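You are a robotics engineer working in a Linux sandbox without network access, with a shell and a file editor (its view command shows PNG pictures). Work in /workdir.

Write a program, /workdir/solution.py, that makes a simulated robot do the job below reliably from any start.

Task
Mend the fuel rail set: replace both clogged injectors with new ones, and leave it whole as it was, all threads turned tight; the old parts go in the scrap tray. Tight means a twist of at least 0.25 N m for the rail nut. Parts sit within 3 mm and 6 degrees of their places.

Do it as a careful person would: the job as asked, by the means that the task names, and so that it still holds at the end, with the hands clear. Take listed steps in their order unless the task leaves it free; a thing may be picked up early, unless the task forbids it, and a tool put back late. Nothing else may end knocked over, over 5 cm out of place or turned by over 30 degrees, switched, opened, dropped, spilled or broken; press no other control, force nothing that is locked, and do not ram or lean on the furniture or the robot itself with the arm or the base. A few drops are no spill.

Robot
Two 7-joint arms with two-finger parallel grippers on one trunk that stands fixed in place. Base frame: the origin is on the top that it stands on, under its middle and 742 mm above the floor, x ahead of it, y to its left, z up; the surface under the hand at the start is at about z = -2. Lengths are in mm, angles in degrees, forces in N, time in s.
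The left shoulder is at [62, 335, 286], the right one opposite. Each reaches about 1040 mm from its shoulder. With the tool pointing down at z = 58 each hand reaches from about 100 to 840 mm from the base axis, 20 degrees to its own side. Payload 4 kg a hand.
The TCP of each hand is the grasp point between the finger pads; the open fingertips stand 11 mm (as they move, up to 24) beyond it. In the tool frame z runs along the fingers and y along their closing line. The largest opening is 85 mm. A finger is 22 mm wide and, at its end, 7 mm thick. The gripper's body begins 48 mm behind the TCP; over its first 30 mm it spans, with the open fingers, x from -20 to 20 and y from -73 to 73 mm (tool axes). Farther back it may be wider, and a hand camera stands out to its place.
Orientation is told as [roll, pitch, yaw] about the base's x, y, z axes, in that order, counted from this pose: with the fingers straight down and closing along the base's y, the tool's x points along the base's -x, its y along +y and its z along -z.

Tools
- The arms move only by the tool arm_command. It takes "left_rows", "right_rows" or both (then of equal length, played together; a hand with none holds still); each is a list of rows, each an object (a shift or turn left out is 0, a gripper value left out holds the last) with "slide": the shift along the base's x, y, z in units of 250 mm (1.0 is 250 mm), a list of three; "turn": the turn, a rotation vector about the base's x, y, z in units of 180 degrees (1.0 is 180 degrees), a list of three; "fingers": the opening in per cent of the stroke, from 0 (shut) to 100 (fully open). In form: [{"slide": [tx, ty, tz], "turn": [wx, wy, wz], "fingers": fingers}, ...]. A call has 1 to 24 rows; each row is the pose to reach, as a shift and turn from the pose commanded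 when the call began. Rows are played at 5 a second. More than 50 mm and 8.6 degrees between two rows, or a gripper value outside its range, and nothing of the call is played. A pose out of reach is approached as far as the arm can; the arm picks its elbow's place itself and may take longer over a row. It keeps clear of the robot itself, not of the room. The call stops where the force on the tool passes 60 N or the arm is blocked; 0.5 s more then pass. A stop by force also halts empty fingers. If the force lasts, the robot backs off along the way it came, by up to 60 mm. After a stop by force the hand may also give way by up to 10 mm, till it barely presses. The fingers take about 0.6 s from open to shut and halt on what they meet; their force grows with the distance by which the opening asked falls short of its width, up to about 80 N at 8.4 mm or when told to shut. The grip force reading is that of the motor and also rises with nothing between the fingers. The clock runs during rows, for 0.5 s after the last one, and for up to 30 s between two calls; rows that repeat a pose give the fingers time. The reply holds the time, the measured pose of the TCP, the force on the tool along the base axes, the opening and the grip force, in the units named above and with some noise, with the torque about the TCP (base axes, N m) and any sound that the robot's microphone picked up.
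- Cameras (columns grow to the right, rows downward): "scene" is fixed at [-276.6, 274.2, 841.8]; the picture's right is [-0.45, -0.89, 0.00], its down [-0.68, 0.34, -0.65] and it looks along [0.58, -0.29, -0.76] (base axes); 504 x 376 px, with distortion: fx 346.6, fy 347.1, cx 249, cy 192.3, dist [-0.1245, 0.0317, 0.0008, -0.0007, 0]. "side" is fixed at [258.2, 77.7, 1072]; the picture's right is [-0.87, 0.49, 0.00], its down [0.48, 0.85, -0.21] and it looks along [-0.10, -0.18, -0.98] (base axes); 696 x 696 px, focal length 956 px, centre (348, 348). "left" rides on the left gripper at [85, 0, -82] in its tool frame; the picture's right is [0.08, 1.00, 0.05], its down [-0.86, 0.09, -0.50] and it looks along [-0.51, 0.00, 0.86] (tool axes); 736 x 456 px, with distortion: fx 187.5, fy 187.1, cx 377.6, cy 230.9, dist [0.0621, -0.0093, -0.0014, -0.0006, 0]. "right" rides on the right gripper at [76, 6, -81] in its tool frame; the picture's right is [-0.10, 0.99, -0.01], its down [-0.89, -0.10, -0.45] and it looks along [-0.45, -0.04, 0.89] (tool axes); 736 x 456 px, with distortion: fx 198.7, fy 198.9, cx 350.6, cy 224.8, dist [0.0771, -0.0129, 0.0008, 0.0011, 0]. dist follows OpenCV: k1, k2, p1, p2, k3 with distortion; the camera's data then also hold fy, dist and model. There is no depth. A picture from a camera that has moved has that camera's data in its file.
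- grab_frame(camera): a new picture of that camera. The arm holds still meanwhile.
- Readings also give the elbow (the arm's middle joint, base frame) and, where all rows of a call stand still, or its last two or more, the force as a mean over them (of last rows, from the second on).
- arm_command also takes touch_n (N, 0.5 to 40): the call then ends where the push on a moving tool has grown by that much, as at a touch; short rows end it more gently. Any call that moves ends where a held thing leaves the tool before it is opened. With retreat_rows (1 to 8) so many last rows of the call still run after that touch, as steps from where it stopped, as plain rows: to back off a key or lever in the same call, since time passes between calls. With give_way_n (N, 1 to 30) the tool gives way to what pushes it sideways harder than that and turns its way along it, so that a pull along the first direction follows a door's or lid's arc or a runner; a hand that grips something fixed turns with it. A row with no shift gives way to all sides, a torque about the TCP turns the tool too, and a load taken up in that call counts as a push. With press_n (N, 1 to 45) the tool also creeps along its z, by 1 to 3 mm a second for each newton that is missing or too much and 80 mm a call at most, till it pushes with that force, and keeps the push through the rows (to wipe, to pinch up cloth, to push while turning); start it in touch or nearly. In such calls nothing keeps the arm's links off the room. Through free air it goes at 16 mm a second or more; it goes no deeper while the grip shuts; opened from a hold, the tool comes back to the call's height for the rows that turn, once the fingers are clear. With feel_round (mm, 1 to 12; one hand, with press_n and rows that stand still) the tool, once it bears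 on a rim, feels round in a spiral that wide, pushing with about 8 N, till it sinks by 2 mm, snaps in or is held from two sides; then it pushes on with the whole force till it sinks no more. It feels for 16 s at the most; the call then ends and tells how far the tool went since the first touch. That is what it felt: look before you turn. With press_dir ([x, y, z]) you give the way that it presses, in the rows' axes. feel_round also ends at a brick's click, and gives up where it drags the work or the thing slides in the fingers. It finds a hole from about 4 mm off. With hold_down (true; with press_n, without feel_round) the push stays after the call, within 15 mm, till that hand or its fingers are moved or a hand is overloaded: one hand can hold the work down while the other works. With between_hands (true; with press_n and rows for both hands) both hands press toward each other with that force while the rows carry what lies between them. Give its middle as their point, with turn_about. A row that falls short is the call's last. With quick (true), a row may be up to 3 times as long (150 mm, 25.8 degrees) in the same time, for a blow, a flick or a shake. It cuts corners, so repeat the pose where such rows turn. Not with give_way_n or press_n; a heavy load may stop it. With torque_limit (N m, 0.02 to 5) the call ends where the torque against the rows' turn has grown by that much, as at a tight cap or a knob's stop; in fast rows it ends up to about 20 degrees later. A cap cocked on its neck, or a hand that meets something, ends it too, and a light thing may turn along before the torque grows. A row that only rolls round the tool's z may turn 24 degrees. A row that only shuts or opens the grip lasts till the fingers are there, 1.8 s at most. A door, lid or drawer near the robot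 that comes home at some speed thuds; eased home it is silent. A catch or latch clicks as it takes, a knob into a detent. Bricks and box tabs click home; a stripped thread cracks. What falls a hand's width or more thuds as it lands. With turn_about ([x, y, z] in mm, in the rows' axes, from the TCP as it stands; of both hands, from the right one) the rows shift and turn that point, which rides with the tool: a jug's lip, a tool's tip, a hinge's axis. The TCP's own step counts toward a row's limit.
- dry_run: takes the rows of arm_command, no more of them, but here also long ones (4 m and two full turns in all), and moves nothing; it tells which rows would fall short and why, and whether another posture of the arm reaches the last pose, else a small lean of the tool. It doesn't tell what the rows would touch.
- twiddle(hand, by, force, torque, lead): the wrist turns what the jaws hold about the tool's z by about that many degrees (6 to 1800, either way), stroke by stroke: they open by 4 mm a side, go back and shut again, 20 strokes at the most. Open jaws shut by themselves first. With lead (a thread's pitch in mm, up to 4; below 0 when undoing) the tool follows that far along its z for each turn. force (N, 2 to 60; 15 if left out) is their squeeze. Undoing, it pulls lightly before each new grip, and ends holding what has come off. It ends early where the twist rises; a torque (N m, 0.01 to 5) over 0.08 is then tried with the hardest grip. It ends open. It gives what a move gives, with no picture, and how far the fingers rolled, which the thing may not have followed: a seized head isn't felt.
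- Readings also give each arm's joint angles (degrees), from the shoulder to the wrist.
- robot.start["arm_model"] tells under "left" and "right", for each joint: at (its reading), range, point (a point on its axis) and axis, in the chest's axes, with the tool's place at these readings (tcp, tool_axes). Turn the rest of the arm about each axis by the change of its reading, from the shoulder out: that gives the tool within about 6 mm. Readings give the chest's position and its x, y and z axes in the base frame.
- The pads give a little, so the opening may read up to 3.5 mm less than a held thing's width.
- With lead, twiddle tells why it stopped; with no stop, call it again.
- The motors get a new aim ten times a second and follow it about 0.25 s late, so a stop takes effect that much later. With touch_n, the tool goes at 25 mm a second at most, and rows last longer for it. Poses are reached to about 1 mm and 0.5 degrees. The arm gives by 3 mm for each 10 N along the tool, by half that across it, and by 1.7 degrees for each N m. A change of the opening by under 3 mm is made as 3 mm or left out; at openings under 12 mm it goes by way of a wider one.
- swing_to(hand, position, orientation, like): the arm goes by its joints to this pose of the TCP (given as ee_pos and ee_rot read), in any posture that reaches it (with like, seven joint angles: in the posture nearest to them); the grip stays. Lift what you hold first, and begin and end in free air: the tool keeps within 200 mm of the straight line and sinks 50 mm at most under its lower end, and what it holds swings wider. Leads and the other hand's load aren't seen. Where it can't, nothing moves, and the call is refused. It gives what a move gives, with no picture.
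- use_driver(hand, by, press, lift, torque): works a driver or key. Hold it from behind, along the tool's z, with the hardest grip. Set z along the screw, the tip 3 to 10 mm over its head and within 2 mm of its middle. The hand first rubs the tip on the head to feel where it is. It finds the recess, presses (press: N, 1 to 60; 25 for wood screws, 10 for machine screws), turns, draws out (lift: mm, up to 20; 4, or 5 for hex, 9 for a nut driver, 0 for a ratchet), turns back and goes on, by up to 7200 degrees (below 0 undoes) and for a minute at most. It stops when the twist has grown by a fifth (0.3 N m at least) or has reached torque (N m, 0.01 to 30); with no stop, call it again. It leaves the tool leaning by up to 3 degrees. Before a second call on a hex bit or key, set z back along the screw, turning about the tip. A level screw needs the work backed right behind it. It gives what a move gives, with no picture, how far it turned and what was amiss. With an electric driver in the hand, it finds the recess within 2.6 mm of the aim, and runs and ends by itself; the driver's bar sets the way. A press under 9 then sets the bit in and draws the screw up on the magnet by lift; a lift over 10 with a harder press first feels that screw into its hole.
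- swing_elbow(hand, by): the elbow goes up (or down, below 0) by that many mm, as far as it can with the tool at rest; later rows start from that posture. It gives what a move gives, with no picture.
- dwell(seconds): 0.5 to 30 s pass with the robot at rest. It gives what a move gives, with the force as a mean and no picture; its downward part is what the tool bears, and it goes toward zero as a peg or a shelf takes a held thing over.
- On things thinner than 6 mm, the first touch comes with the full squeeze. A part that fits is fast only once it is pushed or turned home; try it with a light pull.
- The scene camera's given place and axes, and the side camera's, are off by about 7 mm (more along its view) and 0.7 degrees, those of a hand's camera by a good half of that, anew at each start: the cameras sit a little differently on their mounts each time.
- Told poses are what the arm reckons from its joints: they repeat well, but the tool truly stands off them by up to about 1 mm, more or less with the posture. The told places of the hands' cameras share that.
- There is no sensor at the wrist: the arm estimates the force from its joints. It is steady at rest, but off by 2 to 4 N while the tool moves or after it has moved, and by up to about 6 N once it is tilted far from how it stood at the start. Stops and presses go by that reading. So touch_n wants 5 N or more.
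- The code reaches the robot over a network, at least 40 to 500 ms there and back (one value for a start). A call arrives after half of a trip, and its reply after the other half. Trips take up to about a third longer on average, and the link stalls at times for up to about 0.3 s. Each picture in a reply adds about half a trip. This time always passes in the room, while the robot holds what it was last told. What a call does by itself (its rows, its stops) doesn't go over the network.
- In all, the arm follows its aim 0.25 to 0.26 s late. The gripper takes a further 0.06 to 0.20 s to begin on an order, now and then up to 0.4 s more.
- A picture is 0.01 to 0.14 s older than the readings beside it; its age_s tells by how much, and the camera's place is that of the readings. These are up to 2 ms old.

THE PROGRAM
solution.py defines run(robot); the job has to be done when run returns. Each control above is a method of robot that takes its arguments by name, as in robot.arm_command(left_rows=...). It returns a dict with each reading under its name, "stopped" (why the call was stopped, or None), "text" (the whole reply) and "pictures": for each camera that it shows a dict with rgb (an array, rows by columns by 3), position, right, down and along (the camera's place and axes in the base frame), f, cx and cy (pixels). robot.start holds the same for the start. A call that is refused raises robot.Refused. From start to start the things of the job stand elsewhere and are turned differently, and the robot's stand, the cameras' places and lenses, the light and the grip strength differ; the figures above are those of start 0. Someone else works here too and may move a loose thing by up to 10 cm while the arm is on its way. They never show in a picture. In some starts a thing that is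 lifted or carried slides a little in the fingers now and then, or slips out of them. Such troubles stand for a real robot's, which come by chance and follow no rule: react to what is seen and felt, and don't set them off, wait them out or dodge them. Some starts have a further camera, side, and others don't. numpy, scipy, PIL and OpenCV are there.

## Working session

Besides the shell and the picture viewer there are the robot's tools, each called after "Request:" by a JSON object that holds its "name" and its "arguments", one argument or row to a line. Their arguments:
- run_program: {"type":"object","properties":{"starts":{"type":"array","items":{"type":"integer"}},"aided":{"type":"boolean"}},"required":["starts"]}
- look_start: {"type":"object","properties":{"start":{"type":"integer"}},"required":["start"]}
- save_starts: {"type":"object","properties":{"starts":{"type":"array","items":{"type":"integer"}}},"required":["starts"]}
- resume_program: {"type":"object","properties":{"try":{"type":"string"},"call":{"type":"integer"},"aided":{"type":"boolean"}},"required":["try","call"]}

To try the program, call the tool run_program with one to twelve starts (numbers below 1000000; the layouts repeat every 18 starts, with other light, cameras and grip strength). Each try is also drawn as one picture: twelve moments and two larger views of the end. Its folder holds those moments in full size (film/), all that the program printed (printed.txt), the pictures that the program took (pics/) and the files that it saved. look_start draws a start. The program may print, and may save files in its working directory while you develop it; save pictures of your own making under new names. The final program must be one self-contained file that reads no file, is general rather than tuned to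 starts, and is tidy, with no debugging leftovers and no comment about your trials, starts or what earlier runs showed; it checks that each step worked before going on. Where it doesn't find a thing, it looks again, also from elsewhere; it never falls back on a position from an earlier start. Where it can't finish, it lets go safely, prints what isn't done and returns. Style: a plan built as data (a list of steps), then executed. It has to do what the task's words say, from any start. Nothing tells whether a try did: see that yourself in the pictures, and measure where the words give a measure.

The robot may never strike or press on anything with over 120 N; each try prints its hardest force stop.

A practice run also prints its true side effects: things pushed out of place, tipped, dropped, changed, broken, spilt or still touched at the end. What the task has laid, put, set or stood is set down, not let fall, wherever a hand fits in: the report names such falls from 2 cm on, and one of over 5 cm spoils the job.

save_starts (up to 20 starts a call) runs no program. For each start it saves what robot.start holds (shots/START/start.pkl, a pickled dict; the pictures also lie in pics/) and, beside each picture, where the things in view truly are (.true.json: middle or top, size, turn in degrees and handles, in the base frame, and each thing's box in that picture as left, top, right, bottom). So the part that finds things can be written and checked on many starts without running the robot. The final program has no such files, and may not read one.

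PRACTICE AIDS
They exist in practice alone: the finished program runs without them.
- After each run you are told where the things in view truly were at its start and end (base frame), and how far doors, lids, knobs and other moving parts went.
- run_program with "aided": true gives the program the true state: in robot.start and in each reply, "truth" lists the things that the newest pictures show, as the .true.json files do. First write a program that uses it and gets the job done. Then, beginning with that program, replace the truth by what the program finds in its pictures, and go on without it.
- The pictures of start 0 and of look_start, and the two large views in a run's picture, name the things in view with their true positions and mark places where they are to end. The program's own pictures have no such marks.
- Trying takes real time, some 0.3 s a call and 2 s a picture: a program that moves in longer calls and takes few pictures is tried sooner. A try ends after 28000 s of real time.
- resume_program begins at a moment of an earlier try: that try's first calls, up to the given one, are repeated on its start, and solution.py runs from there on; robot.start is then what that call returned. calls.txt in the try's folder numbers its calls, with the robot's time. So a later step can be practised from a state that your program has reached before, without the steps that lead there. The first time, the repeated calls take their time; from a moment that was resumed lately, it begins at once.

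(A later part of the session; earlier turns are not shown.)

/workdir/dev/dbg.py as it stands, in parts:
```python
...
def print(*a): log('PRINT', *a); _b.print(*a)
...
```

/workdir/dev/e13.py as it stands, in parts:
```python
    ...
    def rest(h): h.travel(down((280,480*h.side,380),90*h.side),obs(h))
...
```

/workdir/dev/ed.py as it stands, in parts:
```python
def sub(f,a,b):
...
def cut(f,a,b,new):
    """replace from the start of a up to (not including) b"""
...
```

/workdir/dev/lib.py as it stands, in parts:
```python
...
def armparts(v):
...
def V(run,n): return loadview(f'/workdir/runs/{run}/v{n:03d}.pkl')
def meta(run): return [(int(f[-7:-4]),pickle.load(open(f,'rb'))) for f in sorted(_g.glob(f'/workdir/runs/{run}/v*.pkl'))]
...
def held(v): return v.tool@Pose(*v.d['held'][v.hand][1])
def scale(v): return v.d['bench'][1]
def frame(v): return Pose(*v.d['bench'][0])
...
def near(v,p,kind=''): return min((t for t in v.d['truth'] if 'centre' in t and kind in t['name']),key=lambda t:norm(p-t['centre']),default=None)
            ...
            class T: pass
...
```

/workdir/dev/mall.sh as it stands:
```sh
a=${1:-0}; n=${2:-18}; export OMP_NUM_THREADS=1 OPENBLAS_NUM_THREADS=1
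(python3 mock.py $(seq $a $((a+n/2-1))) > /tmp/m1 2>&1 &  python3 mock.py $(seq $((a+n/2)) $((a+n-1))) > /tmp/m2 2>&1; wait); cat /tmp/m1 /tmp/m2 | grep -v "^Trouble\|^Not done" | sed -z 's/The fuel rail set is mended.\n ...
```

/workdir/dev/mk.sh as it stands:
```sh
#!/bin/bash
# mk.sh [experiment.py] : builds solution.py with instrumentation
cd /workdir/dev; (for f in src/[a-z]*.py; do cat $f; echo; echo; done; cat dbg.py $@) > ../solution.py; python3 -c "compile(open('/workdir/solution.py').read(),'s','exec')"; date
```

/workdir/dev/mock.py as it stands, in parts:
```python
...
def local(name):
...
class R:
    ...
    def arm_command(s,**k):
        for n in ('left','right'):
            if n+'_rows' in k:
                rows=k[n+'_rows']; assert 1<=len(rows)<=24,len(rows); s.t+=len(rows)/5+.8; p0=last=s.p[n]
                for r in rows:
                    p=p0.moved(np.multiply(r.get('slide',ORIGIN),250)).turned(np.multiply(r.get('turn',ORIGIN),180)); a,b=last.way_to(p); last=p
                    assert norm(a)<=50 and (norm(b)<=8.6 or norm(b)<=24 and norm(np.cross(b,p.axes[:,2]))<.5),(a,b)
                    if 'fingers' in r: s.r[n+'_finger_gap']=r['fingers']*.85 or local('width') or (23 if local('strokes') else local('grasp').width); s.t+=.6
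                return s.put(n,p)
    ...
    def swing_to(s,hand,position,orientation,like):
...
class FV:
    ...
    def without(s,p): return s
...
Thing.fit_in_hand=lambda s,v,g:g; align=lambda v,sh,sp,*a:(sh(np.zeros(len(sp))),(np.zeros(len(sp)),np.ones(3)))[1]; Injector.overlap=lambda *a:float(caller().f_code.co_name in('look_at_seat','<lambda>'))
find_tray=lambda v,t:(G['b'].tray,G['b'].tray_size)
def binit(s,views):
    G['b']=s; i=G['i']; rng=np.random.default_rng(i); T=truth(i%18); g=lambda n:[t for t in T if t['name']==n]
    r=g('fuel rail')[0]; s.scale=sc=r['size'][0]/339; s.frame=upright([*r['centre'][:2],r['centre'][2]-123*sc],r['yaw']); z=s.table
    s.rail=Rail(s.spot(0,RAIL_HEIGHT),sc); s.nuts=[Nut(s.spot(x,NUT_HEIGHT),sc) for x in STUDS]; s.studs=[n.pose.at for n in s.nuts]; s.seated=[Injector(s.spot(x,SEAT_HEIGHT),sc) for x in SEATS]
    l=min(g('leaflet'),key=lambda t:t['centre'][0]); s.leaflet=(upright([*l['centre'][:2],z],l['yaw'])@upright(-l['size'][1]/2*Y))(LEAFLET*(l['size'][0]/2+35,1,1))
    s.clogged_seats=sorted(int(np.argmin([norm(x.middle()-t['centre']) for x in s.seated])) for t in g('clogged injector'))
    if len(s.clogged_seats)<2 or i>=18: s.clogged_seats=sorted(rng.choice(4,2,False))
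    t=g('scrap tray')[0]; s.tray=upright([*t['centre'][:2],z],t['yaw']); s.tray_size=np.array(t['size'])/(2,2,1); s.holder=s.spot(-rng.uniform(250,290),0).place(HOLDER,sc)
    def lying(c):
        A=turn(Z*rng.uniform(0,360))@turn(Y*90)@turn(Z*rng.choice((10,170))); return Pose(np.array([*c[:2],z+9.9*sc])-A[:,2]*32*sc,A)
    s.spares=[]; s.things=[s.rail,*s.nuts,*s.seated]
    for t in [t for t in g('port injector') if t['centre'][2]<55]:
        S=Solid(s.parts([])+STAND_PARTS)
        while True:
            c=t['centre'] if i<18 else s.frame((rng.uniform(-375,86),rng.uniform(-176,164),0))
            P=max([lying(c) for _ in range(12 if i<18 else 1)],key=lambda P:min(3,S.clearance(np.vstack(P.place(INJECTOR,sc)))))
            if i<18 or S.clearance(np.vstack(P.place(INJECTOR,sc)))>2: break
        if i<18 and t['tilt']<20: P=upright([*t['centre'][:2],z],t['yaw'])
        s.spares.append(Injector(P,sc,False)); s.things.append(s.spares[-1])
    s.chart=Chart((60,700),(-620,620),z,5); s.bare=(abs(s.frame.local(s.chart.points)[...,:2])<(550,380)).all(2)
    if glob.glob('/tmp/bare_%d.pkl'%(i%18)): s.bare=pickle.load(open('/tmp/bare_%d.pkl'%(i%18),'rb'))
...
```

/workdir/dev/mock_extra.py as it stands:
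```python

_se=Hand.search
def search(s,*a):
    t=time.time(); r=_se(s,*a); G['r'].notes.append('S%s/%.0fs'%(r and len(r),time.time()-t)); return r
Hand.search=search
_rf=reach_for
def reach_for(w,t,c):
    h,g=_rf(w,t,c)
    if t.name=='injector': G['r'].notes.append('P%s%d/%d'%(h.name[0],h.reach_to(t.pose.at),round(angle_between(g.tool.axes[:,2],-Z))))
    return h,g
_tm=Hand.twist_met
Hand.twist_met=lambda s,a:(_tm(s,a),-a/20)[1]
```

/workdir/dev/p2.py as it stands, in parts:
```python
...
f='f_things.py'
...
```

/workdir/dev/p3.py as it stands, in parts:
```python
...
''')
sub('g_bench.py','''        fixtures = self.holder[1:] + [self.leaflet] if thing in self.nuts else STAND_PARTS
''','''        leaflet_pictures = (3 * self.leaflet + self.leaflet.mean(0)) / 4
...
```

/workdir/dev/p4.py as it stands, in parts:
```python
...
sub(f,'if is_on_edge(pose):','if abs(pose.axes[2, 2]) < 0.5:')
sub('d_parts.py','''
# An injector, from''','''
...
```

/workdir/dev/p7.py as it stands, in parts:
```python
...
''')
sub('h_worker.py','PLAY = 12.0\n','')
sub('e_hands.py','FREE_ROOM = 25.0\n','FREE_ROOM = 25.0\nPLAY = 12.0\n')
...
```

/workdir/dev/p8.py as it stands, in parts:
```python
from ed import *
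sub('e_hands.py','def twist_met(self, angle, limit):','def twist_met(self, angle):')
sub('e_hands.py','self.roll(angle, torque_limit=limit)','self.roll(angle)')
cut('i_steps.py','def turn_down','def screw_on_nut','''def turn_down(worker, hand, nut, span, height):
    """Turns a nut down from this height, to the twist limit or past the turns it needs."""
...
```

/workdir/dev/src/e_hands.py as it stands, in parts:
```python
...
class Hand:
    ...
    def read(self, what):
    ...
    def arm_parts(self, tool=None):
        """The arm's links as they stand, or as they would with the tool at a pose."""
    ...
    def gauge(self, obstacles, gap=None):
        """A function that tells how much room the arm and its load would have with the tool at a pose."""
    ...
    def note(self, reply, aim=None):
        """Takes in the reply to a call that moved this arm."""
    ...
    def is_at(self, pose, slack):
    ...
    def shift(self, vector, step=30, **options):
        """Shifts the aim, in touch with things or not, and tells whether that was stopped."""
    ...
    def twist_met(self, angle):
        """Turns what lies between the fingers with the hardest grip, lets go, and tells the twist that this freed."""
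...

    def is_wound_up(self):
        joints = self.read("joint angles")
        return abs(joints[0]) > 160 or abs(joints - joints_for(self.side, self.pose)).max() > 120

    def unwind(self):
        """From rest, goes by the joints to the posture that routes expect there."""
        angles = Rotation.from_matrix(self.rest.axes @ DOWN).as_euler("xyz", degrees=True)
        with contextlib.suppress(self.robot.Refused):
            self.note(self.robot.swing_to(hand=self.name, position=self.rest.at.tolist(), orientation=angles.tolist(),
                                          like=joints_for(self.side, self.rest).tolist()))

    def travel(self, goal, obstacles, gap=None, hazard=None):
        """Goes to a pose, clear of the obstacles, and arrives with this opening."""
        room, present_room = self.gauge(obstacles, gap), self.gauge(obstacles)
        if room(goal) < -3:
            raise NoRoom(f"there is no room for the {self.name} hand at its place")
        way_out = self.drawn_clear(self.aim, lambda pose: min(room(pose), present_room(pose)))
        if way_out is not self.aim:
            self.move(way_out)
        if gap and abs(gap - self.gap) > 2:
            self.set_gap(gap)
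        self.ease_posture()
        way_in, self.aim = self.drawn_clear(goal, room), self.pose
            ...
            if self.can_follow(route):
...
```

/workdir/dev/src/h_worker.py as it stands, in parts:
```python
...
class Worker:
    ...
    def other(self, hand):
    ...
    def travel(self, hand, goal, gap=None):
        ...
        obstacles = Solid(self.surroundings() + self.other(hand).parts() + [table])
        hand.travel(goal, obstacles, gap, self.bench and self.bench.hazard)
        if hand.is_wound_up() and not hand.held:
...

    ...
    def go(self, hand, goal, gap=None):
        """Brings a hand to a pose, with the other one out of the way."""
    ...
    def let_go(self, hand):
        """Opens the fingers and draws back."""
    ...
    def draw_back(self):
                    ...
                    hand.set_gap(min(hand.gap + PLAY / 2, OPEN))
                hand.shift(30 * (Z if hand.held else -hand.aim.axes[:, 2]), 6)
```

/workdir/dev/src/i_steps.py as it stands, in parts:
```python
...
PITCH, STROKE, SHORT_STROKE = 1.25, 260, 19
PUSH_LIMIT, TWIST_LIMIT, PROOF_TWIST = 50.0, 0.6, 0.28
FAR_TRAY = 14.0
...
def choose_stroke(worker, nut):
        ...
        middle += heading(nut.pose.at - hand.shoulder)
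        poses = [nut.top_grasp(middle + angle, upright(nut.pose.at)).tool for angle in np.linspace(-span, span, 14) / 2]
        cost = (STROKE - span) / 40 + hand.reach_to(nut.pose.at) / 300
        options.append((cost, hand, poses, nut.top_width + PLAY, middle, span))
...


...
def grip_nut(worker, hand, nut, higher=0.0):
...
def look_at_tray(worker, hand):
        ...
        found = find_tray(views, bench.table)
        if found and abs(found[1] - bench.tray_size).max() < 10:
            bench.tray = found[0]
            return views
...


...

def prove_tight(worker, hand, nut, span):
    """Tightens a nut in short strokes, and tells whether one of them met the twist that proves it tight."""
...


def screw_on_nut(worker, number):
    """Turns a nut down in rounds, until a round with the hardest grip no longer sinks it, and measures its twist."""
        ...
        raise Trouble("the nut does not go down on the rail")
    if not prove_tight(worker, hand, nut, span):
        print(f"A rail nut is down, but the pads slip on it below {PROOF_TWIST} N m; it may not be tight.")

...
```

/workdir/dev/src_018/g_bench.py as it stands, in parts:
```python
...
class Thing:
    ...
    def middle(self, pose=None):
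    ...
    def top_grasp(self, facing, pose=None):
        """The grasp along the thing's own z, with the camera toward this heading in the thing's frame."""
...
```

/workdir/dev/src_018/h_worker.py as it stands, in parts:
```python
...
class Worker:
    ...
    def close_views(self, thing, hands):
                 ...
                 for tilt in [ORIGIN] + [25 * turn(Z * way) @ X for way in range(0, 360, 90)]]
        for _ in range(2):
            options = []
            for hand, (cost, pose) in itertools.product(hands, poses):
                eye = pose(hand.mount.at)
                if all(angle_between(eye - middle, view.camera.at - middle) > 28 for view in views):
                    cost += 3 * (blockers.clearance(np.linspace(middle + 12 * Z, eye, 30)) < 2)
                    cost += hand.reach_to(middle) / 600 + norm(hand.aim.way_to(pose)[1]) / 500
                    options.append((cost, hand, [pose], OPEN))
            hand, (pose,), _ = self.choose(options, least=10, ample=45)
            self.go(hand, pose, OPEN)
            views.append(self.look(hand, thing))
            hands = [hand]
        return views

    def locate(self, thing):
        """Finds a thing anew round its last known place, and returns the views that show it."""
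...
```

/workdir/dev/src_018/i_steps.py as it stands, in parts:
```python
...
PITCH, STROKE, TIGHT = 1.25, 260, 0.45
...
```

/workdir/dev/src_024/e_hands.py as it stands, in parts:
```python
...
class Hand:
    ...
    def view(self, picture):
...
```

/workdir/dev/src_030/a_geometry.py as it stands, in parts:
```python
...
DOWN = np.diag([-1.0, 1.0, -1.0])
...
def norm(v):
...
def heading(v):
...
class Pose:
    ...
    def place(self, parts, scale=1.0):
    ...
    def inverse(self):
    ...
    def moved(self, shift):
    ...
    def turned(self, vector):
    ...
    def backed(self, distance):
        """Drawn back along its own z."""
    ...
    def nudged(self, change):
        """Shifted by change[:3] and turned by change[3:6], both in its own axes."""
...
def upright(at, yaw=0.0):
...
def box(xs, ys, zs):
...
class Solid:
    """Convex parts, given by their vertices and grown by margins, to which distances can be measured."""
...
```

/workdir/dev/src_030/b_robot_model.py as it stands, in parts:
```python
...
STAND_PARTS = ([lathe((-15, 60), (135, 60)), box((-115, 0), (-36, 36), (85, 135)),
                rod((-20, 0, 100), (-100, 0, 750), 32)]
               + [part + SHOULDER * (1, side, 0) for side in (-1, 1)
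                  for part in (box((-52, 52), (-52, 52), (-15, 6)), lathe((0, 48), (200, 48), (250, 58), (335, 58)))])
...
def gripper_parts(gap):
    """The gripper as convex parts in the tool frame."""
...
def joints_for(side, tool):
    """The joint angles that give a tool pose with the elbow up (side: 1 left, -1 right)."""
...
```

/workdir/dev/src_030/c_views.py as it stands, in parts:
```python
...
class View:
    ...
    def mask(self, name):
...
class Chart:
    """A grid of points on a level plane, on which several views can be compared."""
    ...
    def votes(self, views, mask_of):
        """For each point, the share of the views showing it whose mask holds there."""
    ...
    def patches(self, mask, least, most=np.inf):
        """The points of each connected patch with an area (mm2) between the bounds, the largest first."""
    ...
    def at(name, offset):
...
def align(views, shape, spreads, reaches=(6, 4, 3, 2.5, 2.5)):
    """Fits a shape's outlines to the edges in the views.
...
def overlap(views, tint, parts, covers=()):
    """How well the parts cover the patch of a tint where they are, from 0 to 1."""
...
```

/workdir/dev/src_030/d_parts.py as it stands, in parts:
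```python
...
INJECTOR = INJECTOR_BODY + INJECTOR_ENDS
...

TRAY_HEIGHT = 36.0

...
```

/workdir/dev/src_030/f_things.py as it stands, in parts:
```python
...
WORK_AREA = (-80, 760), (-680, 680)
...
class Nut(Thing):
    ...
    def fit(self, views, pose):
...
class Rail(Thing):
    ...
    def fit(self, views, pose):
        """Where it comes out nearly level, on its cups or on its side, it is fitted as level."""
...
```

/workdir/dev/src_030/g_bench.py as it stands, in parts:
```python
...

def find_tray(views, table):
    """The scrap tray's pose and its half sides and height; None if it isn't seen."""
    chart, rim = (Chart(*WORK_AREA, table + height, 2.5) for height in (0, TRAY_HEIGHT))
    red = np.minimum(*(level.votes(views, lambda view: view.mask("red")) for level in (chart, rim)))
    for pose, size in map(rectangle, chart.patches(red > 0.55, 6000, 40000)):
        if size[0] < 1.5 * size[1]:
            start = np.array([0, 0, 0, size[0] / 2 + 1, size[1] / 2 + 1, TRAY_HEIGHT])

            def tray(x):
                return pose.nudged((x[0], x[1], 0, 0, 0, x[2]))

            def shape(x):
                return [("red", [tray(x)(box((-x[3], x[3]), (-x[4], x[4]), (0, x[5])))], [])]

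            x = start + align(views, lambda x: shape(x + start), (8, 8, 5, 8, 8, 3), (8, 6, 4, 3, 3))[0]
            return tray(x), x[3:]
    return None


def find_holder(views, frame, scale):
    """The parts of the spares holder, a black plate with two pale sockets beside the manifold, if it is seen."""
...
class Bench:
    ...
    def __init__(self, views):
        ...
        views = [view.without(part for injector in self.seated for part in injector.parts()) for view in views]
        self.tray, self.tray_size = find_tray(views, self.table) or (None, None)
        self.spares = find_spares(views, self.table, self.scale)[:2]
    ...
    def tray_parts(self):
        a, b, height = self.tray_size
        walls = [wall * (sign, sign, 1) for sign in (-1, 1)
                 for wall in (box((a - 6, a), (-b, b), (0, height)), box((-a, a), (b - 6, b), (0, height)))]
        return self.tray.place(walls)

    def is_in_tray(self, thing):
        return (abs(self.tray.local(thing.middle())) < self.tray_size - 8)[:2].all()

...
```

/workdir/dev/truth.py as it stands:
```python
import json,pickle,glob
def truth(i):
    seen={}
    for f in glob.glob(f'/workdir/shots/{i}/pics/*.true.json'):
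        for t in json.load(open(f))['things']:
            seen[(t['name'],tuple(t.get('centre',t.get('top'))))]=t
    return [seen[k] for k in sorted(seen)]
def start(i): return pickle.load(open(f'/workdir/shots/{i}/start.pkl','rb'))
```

```bash
cd /workdir/dev; cat > p9.py <<'E'
from ed import *
cut('g_bench.py','def find_tray','def find_holder','''def find_tray(views, table):
    """The square scrap tray's pose and half its side; None if it isn't seen."""
    chart, rim = (Chart(*WORK_AREA, table + height, 2.5) for height in (0, TRAY_HEIGHT))
    red = np.minimum(*(level.votes(views, lambda view: view.mask("red")) for level in (chart, rim)))
    for pose, (length, width) in map(rectangle, chart.patches(red > 0.55, 6000, 40000)):
        if length < 1.5 * width:
            def tray(x):
                return pose.nudged((x[0], x[1], 0, 0, 0, x[2])), (length + width) / 4 + x[3]

            def shape(x):
                placed, half = tray(x)
                return [("red", [placed(box((-half, half), (-half, half), (0, TRAY_HEIGHT)))], [])]

            return tray(align(views, shape, (8, 8, 5, 8), (8, 6, 4, 3, 3))[0])
    return None


''')
sub('g_bench.py','''        a, b, height = self.tray_size
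        walls = [wall * (sign, sign, 1) for sign in (-1, 1)
                 for wall in (box((a - 6, a), (-b, b), (0, height)), box((-a, a), (b - 6, b), (0, height)))]
        return self.tray.place(walls)
''','''        wall = box((self.tray_half - 6, self.tray_half), (-self.tray_half, self.tray_half), (0, TRAY_HEIGHT + 1))
        return [self.tray.turned(Z * way)(wall) for way in range(0, 360, 90)]
''')
sub('g_bench.py','(abs(self.tray.local(thing.middle())) < self.tray_size - 8)[:2].all()','abs(self.tray.local(thing.middle())[:2]).max() < self.tray_half - 8')
sub('g_bench.py','self.tray, self.tray_size =','self.tray, self.tray_half =')
sub('i_steps.py','''abs(found[1] - bench.tray_size).max() < 10:
            bench.tray = found[0]''','''TRAY_SIDES[0] < 2 * found[1] < TRAY_SIDES[1]:
            bench.tray, bench.tray_half = found''')
sub('d_parts.py','TRAY_HEIGHT = 36.0','TRAY_HEIGHT, TRAY_SIDES = 36.0, (112, 150)')
cut('e_hands.py','    def is_wound_up','    def travel(','''    def is_wound_up(self):
        """Tells whether an empty arm is in quite another posture than routes expect."""
        joints = self.read("joint angles")
        return not self.held and (abs(joints[0]) > 160 or abs(joints - joints_for(self.side, self.pose)).max() > 120)

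    def unwind(self):
        """At rest, goes by the joints to the posture that routes expect there, with the elbow out of the way."""
        joints = joints_for(self.side, self.rest)
        angles = Rotation.from_matrix(self.rest.axes @ DOWN).as_euler("xyz", degrees=True)
        if abs(self.read("joint angles") - joints).max() > 20:
            with contextlib.suppress(self.robot.Refused):
                self.note(self.robot.swing_to(hand=self.name, position=self.rest.at.tolist(),
                                              orientation=angles.tolist(), like=joints.tolist()))

''')
cut('h_worker.py','        hand.travel(goal, obstacles, gap, self.bench','    def go(','''        for _ in range(2):
            if hand.is_wound_up():
                with contextlib.suppress(NoRoom):
                    hand.travel(hand.rest, obstacles)
                    hand.unwind()
            hand.travel(goal, obstacles, gap, self.bench and self.bench.hazard)
            if not hand.is_wound_up():
                break

    def send_to_rest(self, hand):
        if not hand.is_at(hand.rest, 10):
            self.travel(hand, hand.rest)
            hand.unwind()

''')
sub('h_worker.py','''                hand.shift(30 * (Z if hand.held else -hand.aim.axes[:, 2]), 6)''','''                way = 30 * (Z if hand.held else -hand.aim.axes[:, 2])
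                room = hand.gauge(Solid(self.other(hand).arm_parts() + STAND_PARTS))
                if room(hand.aim.moved(way)) > min(room(hand.aim) - 3, 10):
                    hand.shift(way, 6)''')
sub('i_steps.py','''        poses = [nut.top_grasp(middle + angle, upright(nut.pose.at)).tool for angle in np.linspace(-span, span, 14) / 2]
''','''        poses = [nut.top_grasp(middle + angle, upright(nut.pose.at + rise * Z)).tool
                 for rise in (0, 38) for angle in np.linspace(-span, span, 14) / 2]
''')
sub('mock.py',"G['b'].tray_size)","G['b'].tray_half)"); sub('mock.py',"s.tray_size=np.array(t['size'])/(2,2,1)","s.tray_half=t['size'][0]/2")
E
python3 p9.py; grep -n tray_size src/*.py; awk 'length>120{print FILENAME": "FNR}' src/*.py; rm /tmp/bench_*.pkl
for f in ../runs/035*/log.txt; do echo -n "$(basename $(dirname $f)) "; grep TWIST $f | awk '{printf "%s:%s ",$4,$5}'; echo; done; grep -h "SEE seat" ../runs/035*/log.txt | sed 's/.*\] yaw \([-0-9.]*\) tilt.*err.*\] yaw \([-0-9.]*\) .*home yaw \(.*\)/\1 \2 \3/' | awk '{printf "seen-true %.1f true-home %.1f | ",$1-$2,$2-$3} END{print ""}'; grep -n "SEE seat\|fit_in_hand" ../runs/035_start117/log.txt | grep "injector\|seat" | cut -c1-230 | tail -12
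```

```text
035_start101 -2:0.33 -2:0.20 -4:0.78 
035_start102 -2:0.65 -2:0.27 -4:0.29 
035_start105 -2:0.59 -2:0.61 
035_start106 -2:0.49 -2:0.38 
035_start107 -2:0.38 -2:0.58 
035_start108 -2:0.82 -2:0.50 
035_start110 
035_start111 -2:0.54 -2:0.30 
035_start112 
035_start117 -2:0.43 -2:0.61 
035_start86 -2:0.36 -2:0.26 -4:0.17 -8:0.05 -19:0.23 -19:0.39 
035_start95 -2:0.23 -4:0.10 -8:0.14 -19:0.05 -19:0.27 -19:0.02 -19:0.25 -19:0.28 -19:-0.03 -19:0.24 -19:0.18 -19:-0.01 -19:0.34 -2:0.10 -4:0.17 -8:0.21 -19:0.13 -19:0.06 -19:0.21 -19:0.01 -19:0.18 -19:0.28 
seen-true 1.7 true-home -1.7 | seen-true 0.9 true-home -1.7 | seen-true 0.6 true-home -0.6 | seen-true 0.2 true-home -0.6 | seen-true 0.6 true-home -1.0 | seen-true 0.4 true-home -1.0 | seen-true -0.3 true-home -0.9 | seen-true -0.2 true-home 0.1 | seen-true -0.4 true-home 2.9 | seen-true -0.7 true-home 0.9 | seen-true 0.5 true-home 0.4 | seen-true 0.0 true-home 0.4 | seen-true -0.7 true-home -0.6 | seen-true 0.2 true-home 1.4 | seen-true 0.9 true-home 0.5 | seen-true 0.4 true-home -0.5 | seen-true 1.9 true-home -4.0 | seen-true 0.3 true-home -1.0 | seen-true 1.0 true-home -21.0 | seen-true 0.5 true-home -2.0 | seen-true 1.2 true-home -1.0 | seen-true 0.8 true-home -2.2 | seen-true 0.7 true-home -1.2 | 
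226: 554.3 #227 SEE injector fit_in_hand [227.2  77.8  65.7] yaw -94.7 tilt 1.8 | err [ 0.2 -1.2  0.7] yaw -95.0 tilt 0 grip [ 1.6 -0.  76.2] chg [ 1.8 -0.  -0.5] [-0.   1.8 -0.2] cpu 0.1
291: 688.7 #289 SEE injector fit_in_hand [163.8  49.9 332.2] yaw 29.8 tilt 35.3 | err [ 0.8 -1.1  0.2] yaw 29.0 tilt 35 grip [ 0.  -0.  75.4] chg [-0.3 -0.  -1.2] [-0.  -0.3  0.2] cpu 0.0
296: 692.4 #293 SEE injector fit_in_hand [163.8  50.4 333.7] yaw 30.5 tilt 39.6 | err [ 0.8 -0.6  1.7] yaw 29.0 tilt 35 grip [-3.4 -1.1 73.9] chg [-3.6 -1.1 -2.7] [ 1.2 -4.7 -1.3] cpu 1.9
297: 692.4 #293 SEE injector fit_in_hand [163.6  52.3 331.6] yaw 29.9 tilt 40.4 | err [ 0.6  1.3 -0.4] yaw 29.0 tilt 35 grip [-4.3 -1.1 76.6] chg [-1.   0.   2.7] [-0.1 -1.1  0.7] cpu 0.0
305: 716.1 #302 SEE injector fit_in_hand [239.  212.6  93.2] yaw -94.3 tilt 1.7 | err [ 1.  -0.4  0.2] yaw -97.0 tilt 5 grip [-1.6 -1.1 75.2] chg [1.8 0.  1.3] [ 0.   1.9 -0.3] cpu 0.0
329: 747.6 #326 SEE seat [239.5 213.2  65.2] yaw -97.1 tilt 0.0 | err [ 0.5 -0.8  0.2] yaw -99.0 tilt 0 home yaw -95.0
370: 821.0 #360 SEE injector fit_in_hand [169.   44.7 323.8] yaw 28.8 tilt 55.7 | err [ 0.   0.7 -0.2] yaw 28.0 tilt 54 grip [-1.1 -0.  77. ] chg [-0.8 -0.   1.2] [ 0.  -0.8 -0.2] cpu 0.1
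375: 824.6 #364 SEE injector fit_in_hand [169.8  43.7 323.8] yaw 30.0 tilt 53.7 | err [ 0.8 -0.3 -0.2] yaw 28.0 tilt 54 grip [ 0.6  0.1 76.1] chg [1.  0.1 0.3] [-0.1  1.2 -2. ] cpu 2.0
376: 824.6 #364 SEE injector fit_in_hand [168.   46.9 323.9] yaw 29.6 tilt 58.5 | err [-1.   2.9 -0.1] yaw 28.0 tilt 54 grip [-4.1  0.1 78.5] chg [-4.7  0.   2.4] [-0.  -4.9  0.4] cpu 0.0
382: 843.8 #371 SEE injector fit_in_hand [227.8  78.2  94.2] yaw -97.5 tilt 0.1 | err [0.8 0.2 0.2] yaw -98.0 tilt 0 grip [ 0.4  0.1 76.2] chg [-0.2 -0.   0.1] [ 0.  -0.2  2.4] cpu 0.1
388: 850.9 #376 SEE injector fit_in_hand [230.2  77.8  81.4] yaw -94.4 tilt 4.8 | err [1.2 0.8 0.4] yaw -95.0 tilt 5 grip [ 0.7  0.1 76.1] chg [ 0.1 -0.   0. ] [0.  0.1 1.4] cpu 0.0
409: 878.1 #397 SEE seat [227.8  78.7  65.2] yaw -95.7 tilt 0.0 | err [ 0.8 -0.3  0.2] yaw -96.0 tilt 0 home yaw -95.0
```

```bash
cd /workdir/dev; cat > t48.py <<'E'
from lib import *
import sys,time
for r in sys.argv[1:]:
    M=meta(r)
    for k in range(len(M)-2):
        (n,d),(m,e),(o,f)=M[k:k+3]
        if not(all('see_held_out' in x['who'] for x in (d,e,f)) and f['hand'] in f['held'] and d['hand']==e['hand']!=f['hand']): continue
        v0=[V(r,n),V(r,m),V(r,o)]; giver=v0[2]; exp=held(giver); s=scale(giver); name=f['held'][f['hand']][0]
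        inj=(Injector if name=='injector' else Rail)(exp,s,False)
        vs=[v.without(u.tool.place(gripper_parts(u.gap))) for v,u in zip(v0,(giver,giver,v0[1]))]
        tips=giver.tool.backed(-20); 
        def new(vs):
            G=[tips.nudged((x,0,z,0,tilt,0))@tips.inverse()@exp for x,z,tilt in itertools.product((-4,0,4),(-3,1,5,9),range(-24,25,8))]
            G.sort(key=lambda p:-inj.overlap(vs,p))
            return max((inj.fit(vs,g) for g in [exp]+G[:8]),key=lambda f:f[1])
        F=[new(vs[1:]),new(vs),new(v0),new(v0[:2]+vs[2:])]
        top=lambda p:p(60*s*Z)
        c=lambda p:p(np.array((0,-5,32) if name=='injector' else (0,0,23))*s); T=min([t for t in (near(v,c(exp),name) for v in v0[1:]) if t],key=lambda t:norm(c(exp)-t['centre']))
        print(r[-3:],n,*['%.2f'%f[1] for f in F],'dtop',*['%.1f'%norm(top(P)-top(F[3][0])) for P,_ in F[:3]],'moved %.1f'%norm(top(F[3][0])-top(exp)),'err',*['%.1f'%norm(c(P)-T['centre']) for P,_ in F],flush=True)
E
export OMP_NUM_THREADS=1 OPENBLAS_NUM_THREADS=1; timeout 570 python3 t48.py $(cd ../runs; ls -d 035_start*)
```

```text
101 46 0.86 0.85 0.84 0.84 dtop 0.1 0.1 0.0 moved 1.7 err 1.3 1.3 1.3 1.3
101 62 0.75 0.80 0.82 0.84 dtop 1.8 0.7 0.1 moved 1.1 err 1.7 0.9 0.9 0.8
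102 32 0.78 0.79 0.81 0.81 dtop 0.6 0.3 0.2 moved 0.8 err 1.1 1.0 1.2 1.1
102 43 0.88 0.86 0.86 0.86 dtop 0.1 0.1 0.0 moved 0.5 err 0.4 0.4 0.4 0.4
105 32 0.65 0.71 0.76 0.77 dtop 1.9 0.9 0.2 moved 0.9 err 1.2 1.0 1.4 1.2
105 43 0.87 0.83 0.80 0.80 dtop 1.3 0.3 0.0 moved 0.7 err 1.9 1.4 1.3 1.3
106 50 0.89 0.89 0.89 0.89 dtop 0.1 0.1 0.0 moved 0.7 err 1.2 1.3 1.3 1.3
106 61 0.81 0.83 0.85 0.85 dtop 0.7 0.3 0.0 moved 1.0 err 1.4 1.6 1.9 1.9
107 35 0.87 0.86 0.81 0.81 dtop 0.2 0.1 0.0 moved 0.7 err 1.3 1.3 1.3 1.3
107 46 0.72 0.74 0.78 0.78 dtop 0.7 0.4 0.0 moved 2.5 err 2.0 2.2 2.4 2.4
108 32 0.81 0.82 0.82 0.83 dtop 1.4 0.7 0.3 moved 1.0 err 1.2 0.6 1.0 0.8
108 43 0.81 0.78 0.78 0.77 dtop 2.2 0.1 0.7 moved 2.0 err 1.9 0.6 0.2 0.6
111 32 0.73 0.79 0.78 0.82 dtop 0.5 0.4 0.5 moved 3.1 err 1.5 1.3 1.6 1.2
111 43 0.85 0.78 0.77 0.77 dtop 0.4 0.2 0.0 moved 1.4 err 1.8 1.7 1.7 1.7
112 32 0.74 0.81 0.80 0.81 dtop 0.4 0.2 0.1 moved 1.7 err 0.7 0.5 0.5 0.6
112 45 0.83 0.78 0.76 0.76 dtop 0.3 0.3 0.0 moved 1.1 err 0.8 0.6 0.7 0.7
117 32 0.75 0.83 0.78 0.83 dtop 4.0 0.1 0.1 moved 1.1 err 3.1 1.1 1.1 1.2
117 43 0.71 0.78 0.79 0.82 dtop 1.9 0.6 0.1 moved 1.7 err 0.6 0.7 0.6 0.6
t86 32 0.60 0.52 0.56 0.56 dtop 0.7 0.2 0.1 moved 4.2 err 3.6 2.2 2.3 2.4
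t86 46 0.58 0.70 0.76 0.78 dtop 1.2 0.4 0.1 moved 0.4 err 1.5 0.8 0.9 0.8
t95 32 0.82 0.83 0.82 0.81 dtop 0.9 0.4 0.1 moved 0.8 err 1.2 1.0 0.9 0.9
t95 57 0.68 0.77 0.79 0.82 dtop 1.1 0.4 0.1 moved 1.7 err 0.2 0.8 0.7 0.7
```

```bash
cd /workdir/dev; cat > p10.py <<'E'
from ed import *
cut('i_steps.py','def prove_tight','def screw_on_nut','''def tighten(worker, hand, nut, span):
    """Tightens a nut in short strokes until the twist is ample or the wrist is at its end; returns the greatest."""
    grip_nut(worker, hand, nut, 3)
    twist = 0.0
    for angle in [2, 4, 8] + [SHORT_STROKE] * (span // SHORT_STROKE - 1):
        twist = max(twist, hand.twist_met(-angle))
        if twist >= AMPLE_TWIST:
            break
    worker.let_go(hand)
    return twist


''')
sub('i_steps.py','''    if not prove_tight(worker, hand, nut, span):
        print(f"A rail nut is down, but the pads slip on it below {PROOF_TWIST} N m; it may not be tight.")''','''    twist = tighten(worker, hand, nut, span)
    verdict = "is tight" if twist > TIGHT + 0.02 else "may not be tight, as the pads slip on it"
    print(f"A rail nut has taken a twist of {twist:.2f} N m and {verdict}.")''')
sub('i_steps.py','PUSH_LIMIT, TWIST_LIMIT, PROOF_TWIST = 50.0, 0.6, 0.28','TIGHT, AMPLE_TWIST, TWIST_LIMIT = 0.25, 0.4, 0.6\nPUSH_LIMIT = 50.0')
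E
python3 p10.py; awk 'length>120{print FILENAME": "FNR}' src/*.py; cat > t51.py <<'E'
from lib import *
import sys
for r in sys.argv[1:]:
    M=meta(r); table=M[9][1]['bench'][0][0][2]; out=[]
    def rep(vs,T,table):
        t=find_tray(vs,table)
        return 'None' if t is None else '%.0f/%.0f/%.0f'%(norm((t[0].at-T['centre'])[:2]),2*t[1]-T['size'][0],(heading(t[0].axes[:,0])-T['yaw']+45)%90-45)
    tr=lambda d:[t for t in d['truth'] or [] if t['name']=='scrap tray' and 'centre' in t]
    T=next((tr(d)[0] for n,d in M if tr(d)),None)
    if not T: continue
    out.append(rep([v.without(armparts(v)+STAND_PARTS) for v in (V(r,n) for n in range(1,9))],T,table))
    for n,d in M:
        if 'scrap' in (d['tag'] or '') and d['who'].endswith('look_at'):
            v=V(r,n); T=(tr(d) or [T])[0]
            if norm(np.cross(np.array(T['centre'])-v.tool.at,v.tool.axes[:,2]))>25: continue
            load=held(v).place(INJECTOR,scale(v)) if v.hand in d['held'] else []
            out.append(rep([v.without(armparts(v)+STAND_PARTS+load)],T,frame(v).at[2]))
    print(r,*out,flush=True)
E
export OMP_NUM_THREADS=1 OPENBLAS_NUM_THREADS=1; (timeout 500 python3 t51.py $(cd ../runs; ls -d 035_start*) > /tmp/a 2>&1 & timeout 500 python3 t51.py $(cd ../runs; ls -d 023_start* 024_start*) > /tmp/b 2>&1; wait); cat /tmp/a /tmp/b | cut -c1-200
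```

```text
035_start101 2/-4/1 1/-1/1 0/-1/1 1/-1/0 1/-1/0
035_start102 4/-0/-0 1/-1/-0 1/-1/-0 2/-1/0 2/-1/0
035_start105 2/-2/0 0/-2/0 1/-3/0 1/-3/0 1/-2/0
035_start106 2/-0/1 2/-1/0 1/-1/-0 1/-0/0 1/-0/0
035_start107 4/-3/-0 1/-1/-1 1/-1/-1 1/-1/-1 1/-1/-1 1/-1/-1
035_start108 2/-1/-0 1/-2/-1 1/-2/-1 1/-1/-0 2/-2/-0
035_start110 2/-1/-1 2/-3/-1 3/-2/-1 2/-3/-1 3/-2/-1 4/-5/-1 4/-4/-1 4/-5/-1 4/-4/-1 2/-3/-1 3/-3/-1 1/-3/-1 2/-3/-1 2/-3/-1 3/-3/-1 2/-3/-1 3/-3/-1 1/-3/-1 2/-3/-1 2/-3/-1 3/-3/-1
035_start111 1/0/0 1/-0/0 1/-1/0 1/0/-0 1/0/-0
035_start112 3/-2/-0 1/-2/-1 1/-2/-0 1/-2/-0 1/-2/-1
035_start117 2/-0/-0 1/-1/0 1/-1/0 1/-1/0 1/-1/0
035_start86 3/-2/-0 3/-4/-0 3/-4/-0 3/-4/-0 3/-4/-0
035_start95 2/1/0 1/1/0 1/0/0 1/0/0 1/0/0
023_start37 1/-1/-1 1/-1/-1 1/-2/-1 1/-1/-1 1/-1/-1
023_start38 1/-3/-0 0/-3/-0 0/-3/-0 0/-3/-0 0/-3/-0
023_start40 4/-2/-0 1/-1/-1 0/-1/-1 1/-1/-1 2/-1/-1
023_start41 3/1/0 1/1/-0 1/0/-0 1/0/-0 2/0/-0
023_start42 6/1/1 1/-1/0 0/-1/0 1/-1/0 0/-1/0
023_start43 2/-2/1 2/-2/-0 3/-2/0 2/-2/0 2/-2/0
023_start44 2/-1/-0 1/-2/-0 1/-2/-0 2/-2/-0 1/-2/-0
023_start46 1/1/-0 0/-1/-1 0/-1/-1 1/-1/-1 1/-1/-1
023_start47 2/-1/1 1/-1/0 1/-1/0 1/-2/1 0/-2/1
023_start48 2/-1/-0 1/-1/0 1/-1/0 0/-1/-0 1/-1/-0
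023_start51 1/-2/0 1/-2/0 1/-1/1 1/-2/0 1/-3/0
023_start52 1/-2/1 1/-0/0 2/0/0 1/-0/0 1/0/0
024_start54 1/-0/-0 1/-1/-0 1/-0/-0 2/-1/0 2/-1/-0
024_start55 2/-4/-0 1/-1/-0 1/-2/0 1/-2/0 1/-1/-0 1/-1/-0
024_start56 1/-2/-0 1/-3/-1 1/-3/-1 2/-4/-1
024_start57 1/-1/1 1/0/-0 0/0/-0 1/0/-0 1/-0/1 1/-0/1 1/-1/1 0/-0/1
024_start58 1/1/0
024_start59 2/1/0
024_start60 2/-2/0 1/-2/0 0/-2/0 1/-2/0
024_start61 3/-3/0
024_start62 3/-1/0 2/-2/0 2/-3/0 2/-2/0 2/-2/0 3/-2/0
024_start63 2/-0/-0
```

```bash
cd /workdir/dev; bash mall.sh 0 36 | cut -c1-60 | awk '{printf "%s %s %s | ",$1,$2,$4} END{print ""}'; grep -h "Trouble\|Not done\|Error" /tmp/m1 /tmp/m2 | head; grep -c mended /tmp/m1 /tmp/m2
```

```text
0 Traceback recent | File "/workdir/dev/mock.py", 94, | r=R(i); G.update(i=i,log=[],r=r); print(i |    | File "/workdir/dev/src/i_steps.py", 356, | if not *step): | ~~~~~~~~~^^^^^^^^^^^^^^^   | File "/workdir/dev/src/i_steps.py", 344, | step(worker, *arguments)  | ~~~~^^^^^^^^^^^^^^^^^^^^   | File "/workdir/dev/src/i_steps.py", 311, | twist = hand, | File "/workdir/dev/src/i_steps.py", 290, | twist = hand.twist_met(-angle)) | ~~~~~~~~~~~~~~^^^^^^^^   | File "<string>", 12, | File "/workdir/dev/src/e_hands.py", 248, | self.set_gap(0)   | ~~~~~~~~~~~~^^^   | File "/workdir/dev/src/e_hands.py", 171, | self.command([{"fingers": float(np.clip(gap 85 | ~~~~~~~~~~~~^^^^^^^^^^^^^^^^^^^^^^^^^^^^^^^^^^^^^^^^^^^^   | File "/workdir/dev/src/e_hands.py", 164, | self.note(self.robot.arm_command(**{f"{self.name}_rows":   | ~~~~~~~~~~~~~~~~~~~~~~^^^^^^^^^^^^^^^^^^^^^^^^   | File "/workdir/dev/mock.py", 27, | if 'fingers' r: |    | AttributeError: 'NoneType' has | 18 Traceback recent | File "/workdir/dev/mock.py", 94, | r=R(i); G.update(i=i,log=[],r=r); print(i |    | File "/workdir/dev/src/i_steps.py",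 356, | if not *step): | ~~~~~~~~~^^^^^^^^^^^^^^^   | File "/workdir/dev/src/i_steps.py", 344, | step(worker, *arguments)  | ~~~~^^^^^^^^^^^^^^^^^^^^   | File "/workdir/dev/src/i_steps.py", 311, | twist = hand, | File "/workdir/dev/src/i_steps.py", 290, | twist = hand.twist_met(-angle)) | ~~~~~~~~~~~~~~^^^^^^^^   | File "<string>", 12, | File "/workdir/dev/src/e_hands.py", 248, | self.set_gap(0)   | ~~~~~~~~~~~~^^^   | File "/workdir/dev/src/e_hands.py", 171, | self.command([{"fingers": float(np.clip(gap 85 | ~~~~~~~~~~~~^^^^^^^^^^^^^^^^^^^^^^^^^^^^^^^^^^^^^^^^^^^^   | File "/workdir/dev/src/e_hands.py", 164, | self.note(self.robot.arm_command(**{f"{self.name}_rows":   | ~~~~~~~~~~~~~~~~~~~~~~^^^^^^^^^^^^^^^^^^^^^^^^   | File "/workdir/dev/mock.py", 27, | if 'fingers' r: |    | AttributeError: 'NoneType' has | 
AttributeError: 'NoneType' object has no attribute 'width'
AttributeError: 'NoneType' object has no attribute 'width'
/tmp/m1:0
/tmp/m2:0
```

```bash
cd /workdir/dev; sed -i "s/(23 if local('strokes') else local('grasp').width)/getattr(local('grasp'),'width',23)/" mock.py; bash mall.sh 0 18 | cut -c1-60 | awk '{printf "%s %s %s | ",$1,$2,$4} END{print ""}' | cut -c1-600; grep -h "Trouble\|Not done\|Error" /tmp/m1 /tmp/m2 | head; grep -c mended /tmp/m1 /tmp/m2; ./mk.sh
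```

```text
0 A nut | A rail has | ok sim cpu | 1 A nut | A rail has | ok sim cpu | 2 A nut | A rail has | ok sim cpu | 3 A nut | A rail has | ok sim cpu | 4 A nut | A rail has | ok sim cpu | 5 A nut | A rail has | ok sim cpu | 6 A nut | A rail has | ok sim cpu | 7 A nut | A rail has | ok sim cpu | 8 A nut | A rail has | ok sim cpu | 9 A nut | A rail has | ok sim cpu | 10 A nut | A rail has | ok sim cpu | 11 A nut | A rail has | ok sim cpu | 12 A nut | A rail has | ok sim cpu | 13 A nut | A rail has | ok sim cpu | 14 A nut | A rail has | ok sim cpu | 15 A nut | A rail has | ok sim cpu | 16 A nut | A rail 
/tmp/m1:9
/tmp/m2:9
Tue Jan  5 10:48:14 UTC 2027
```

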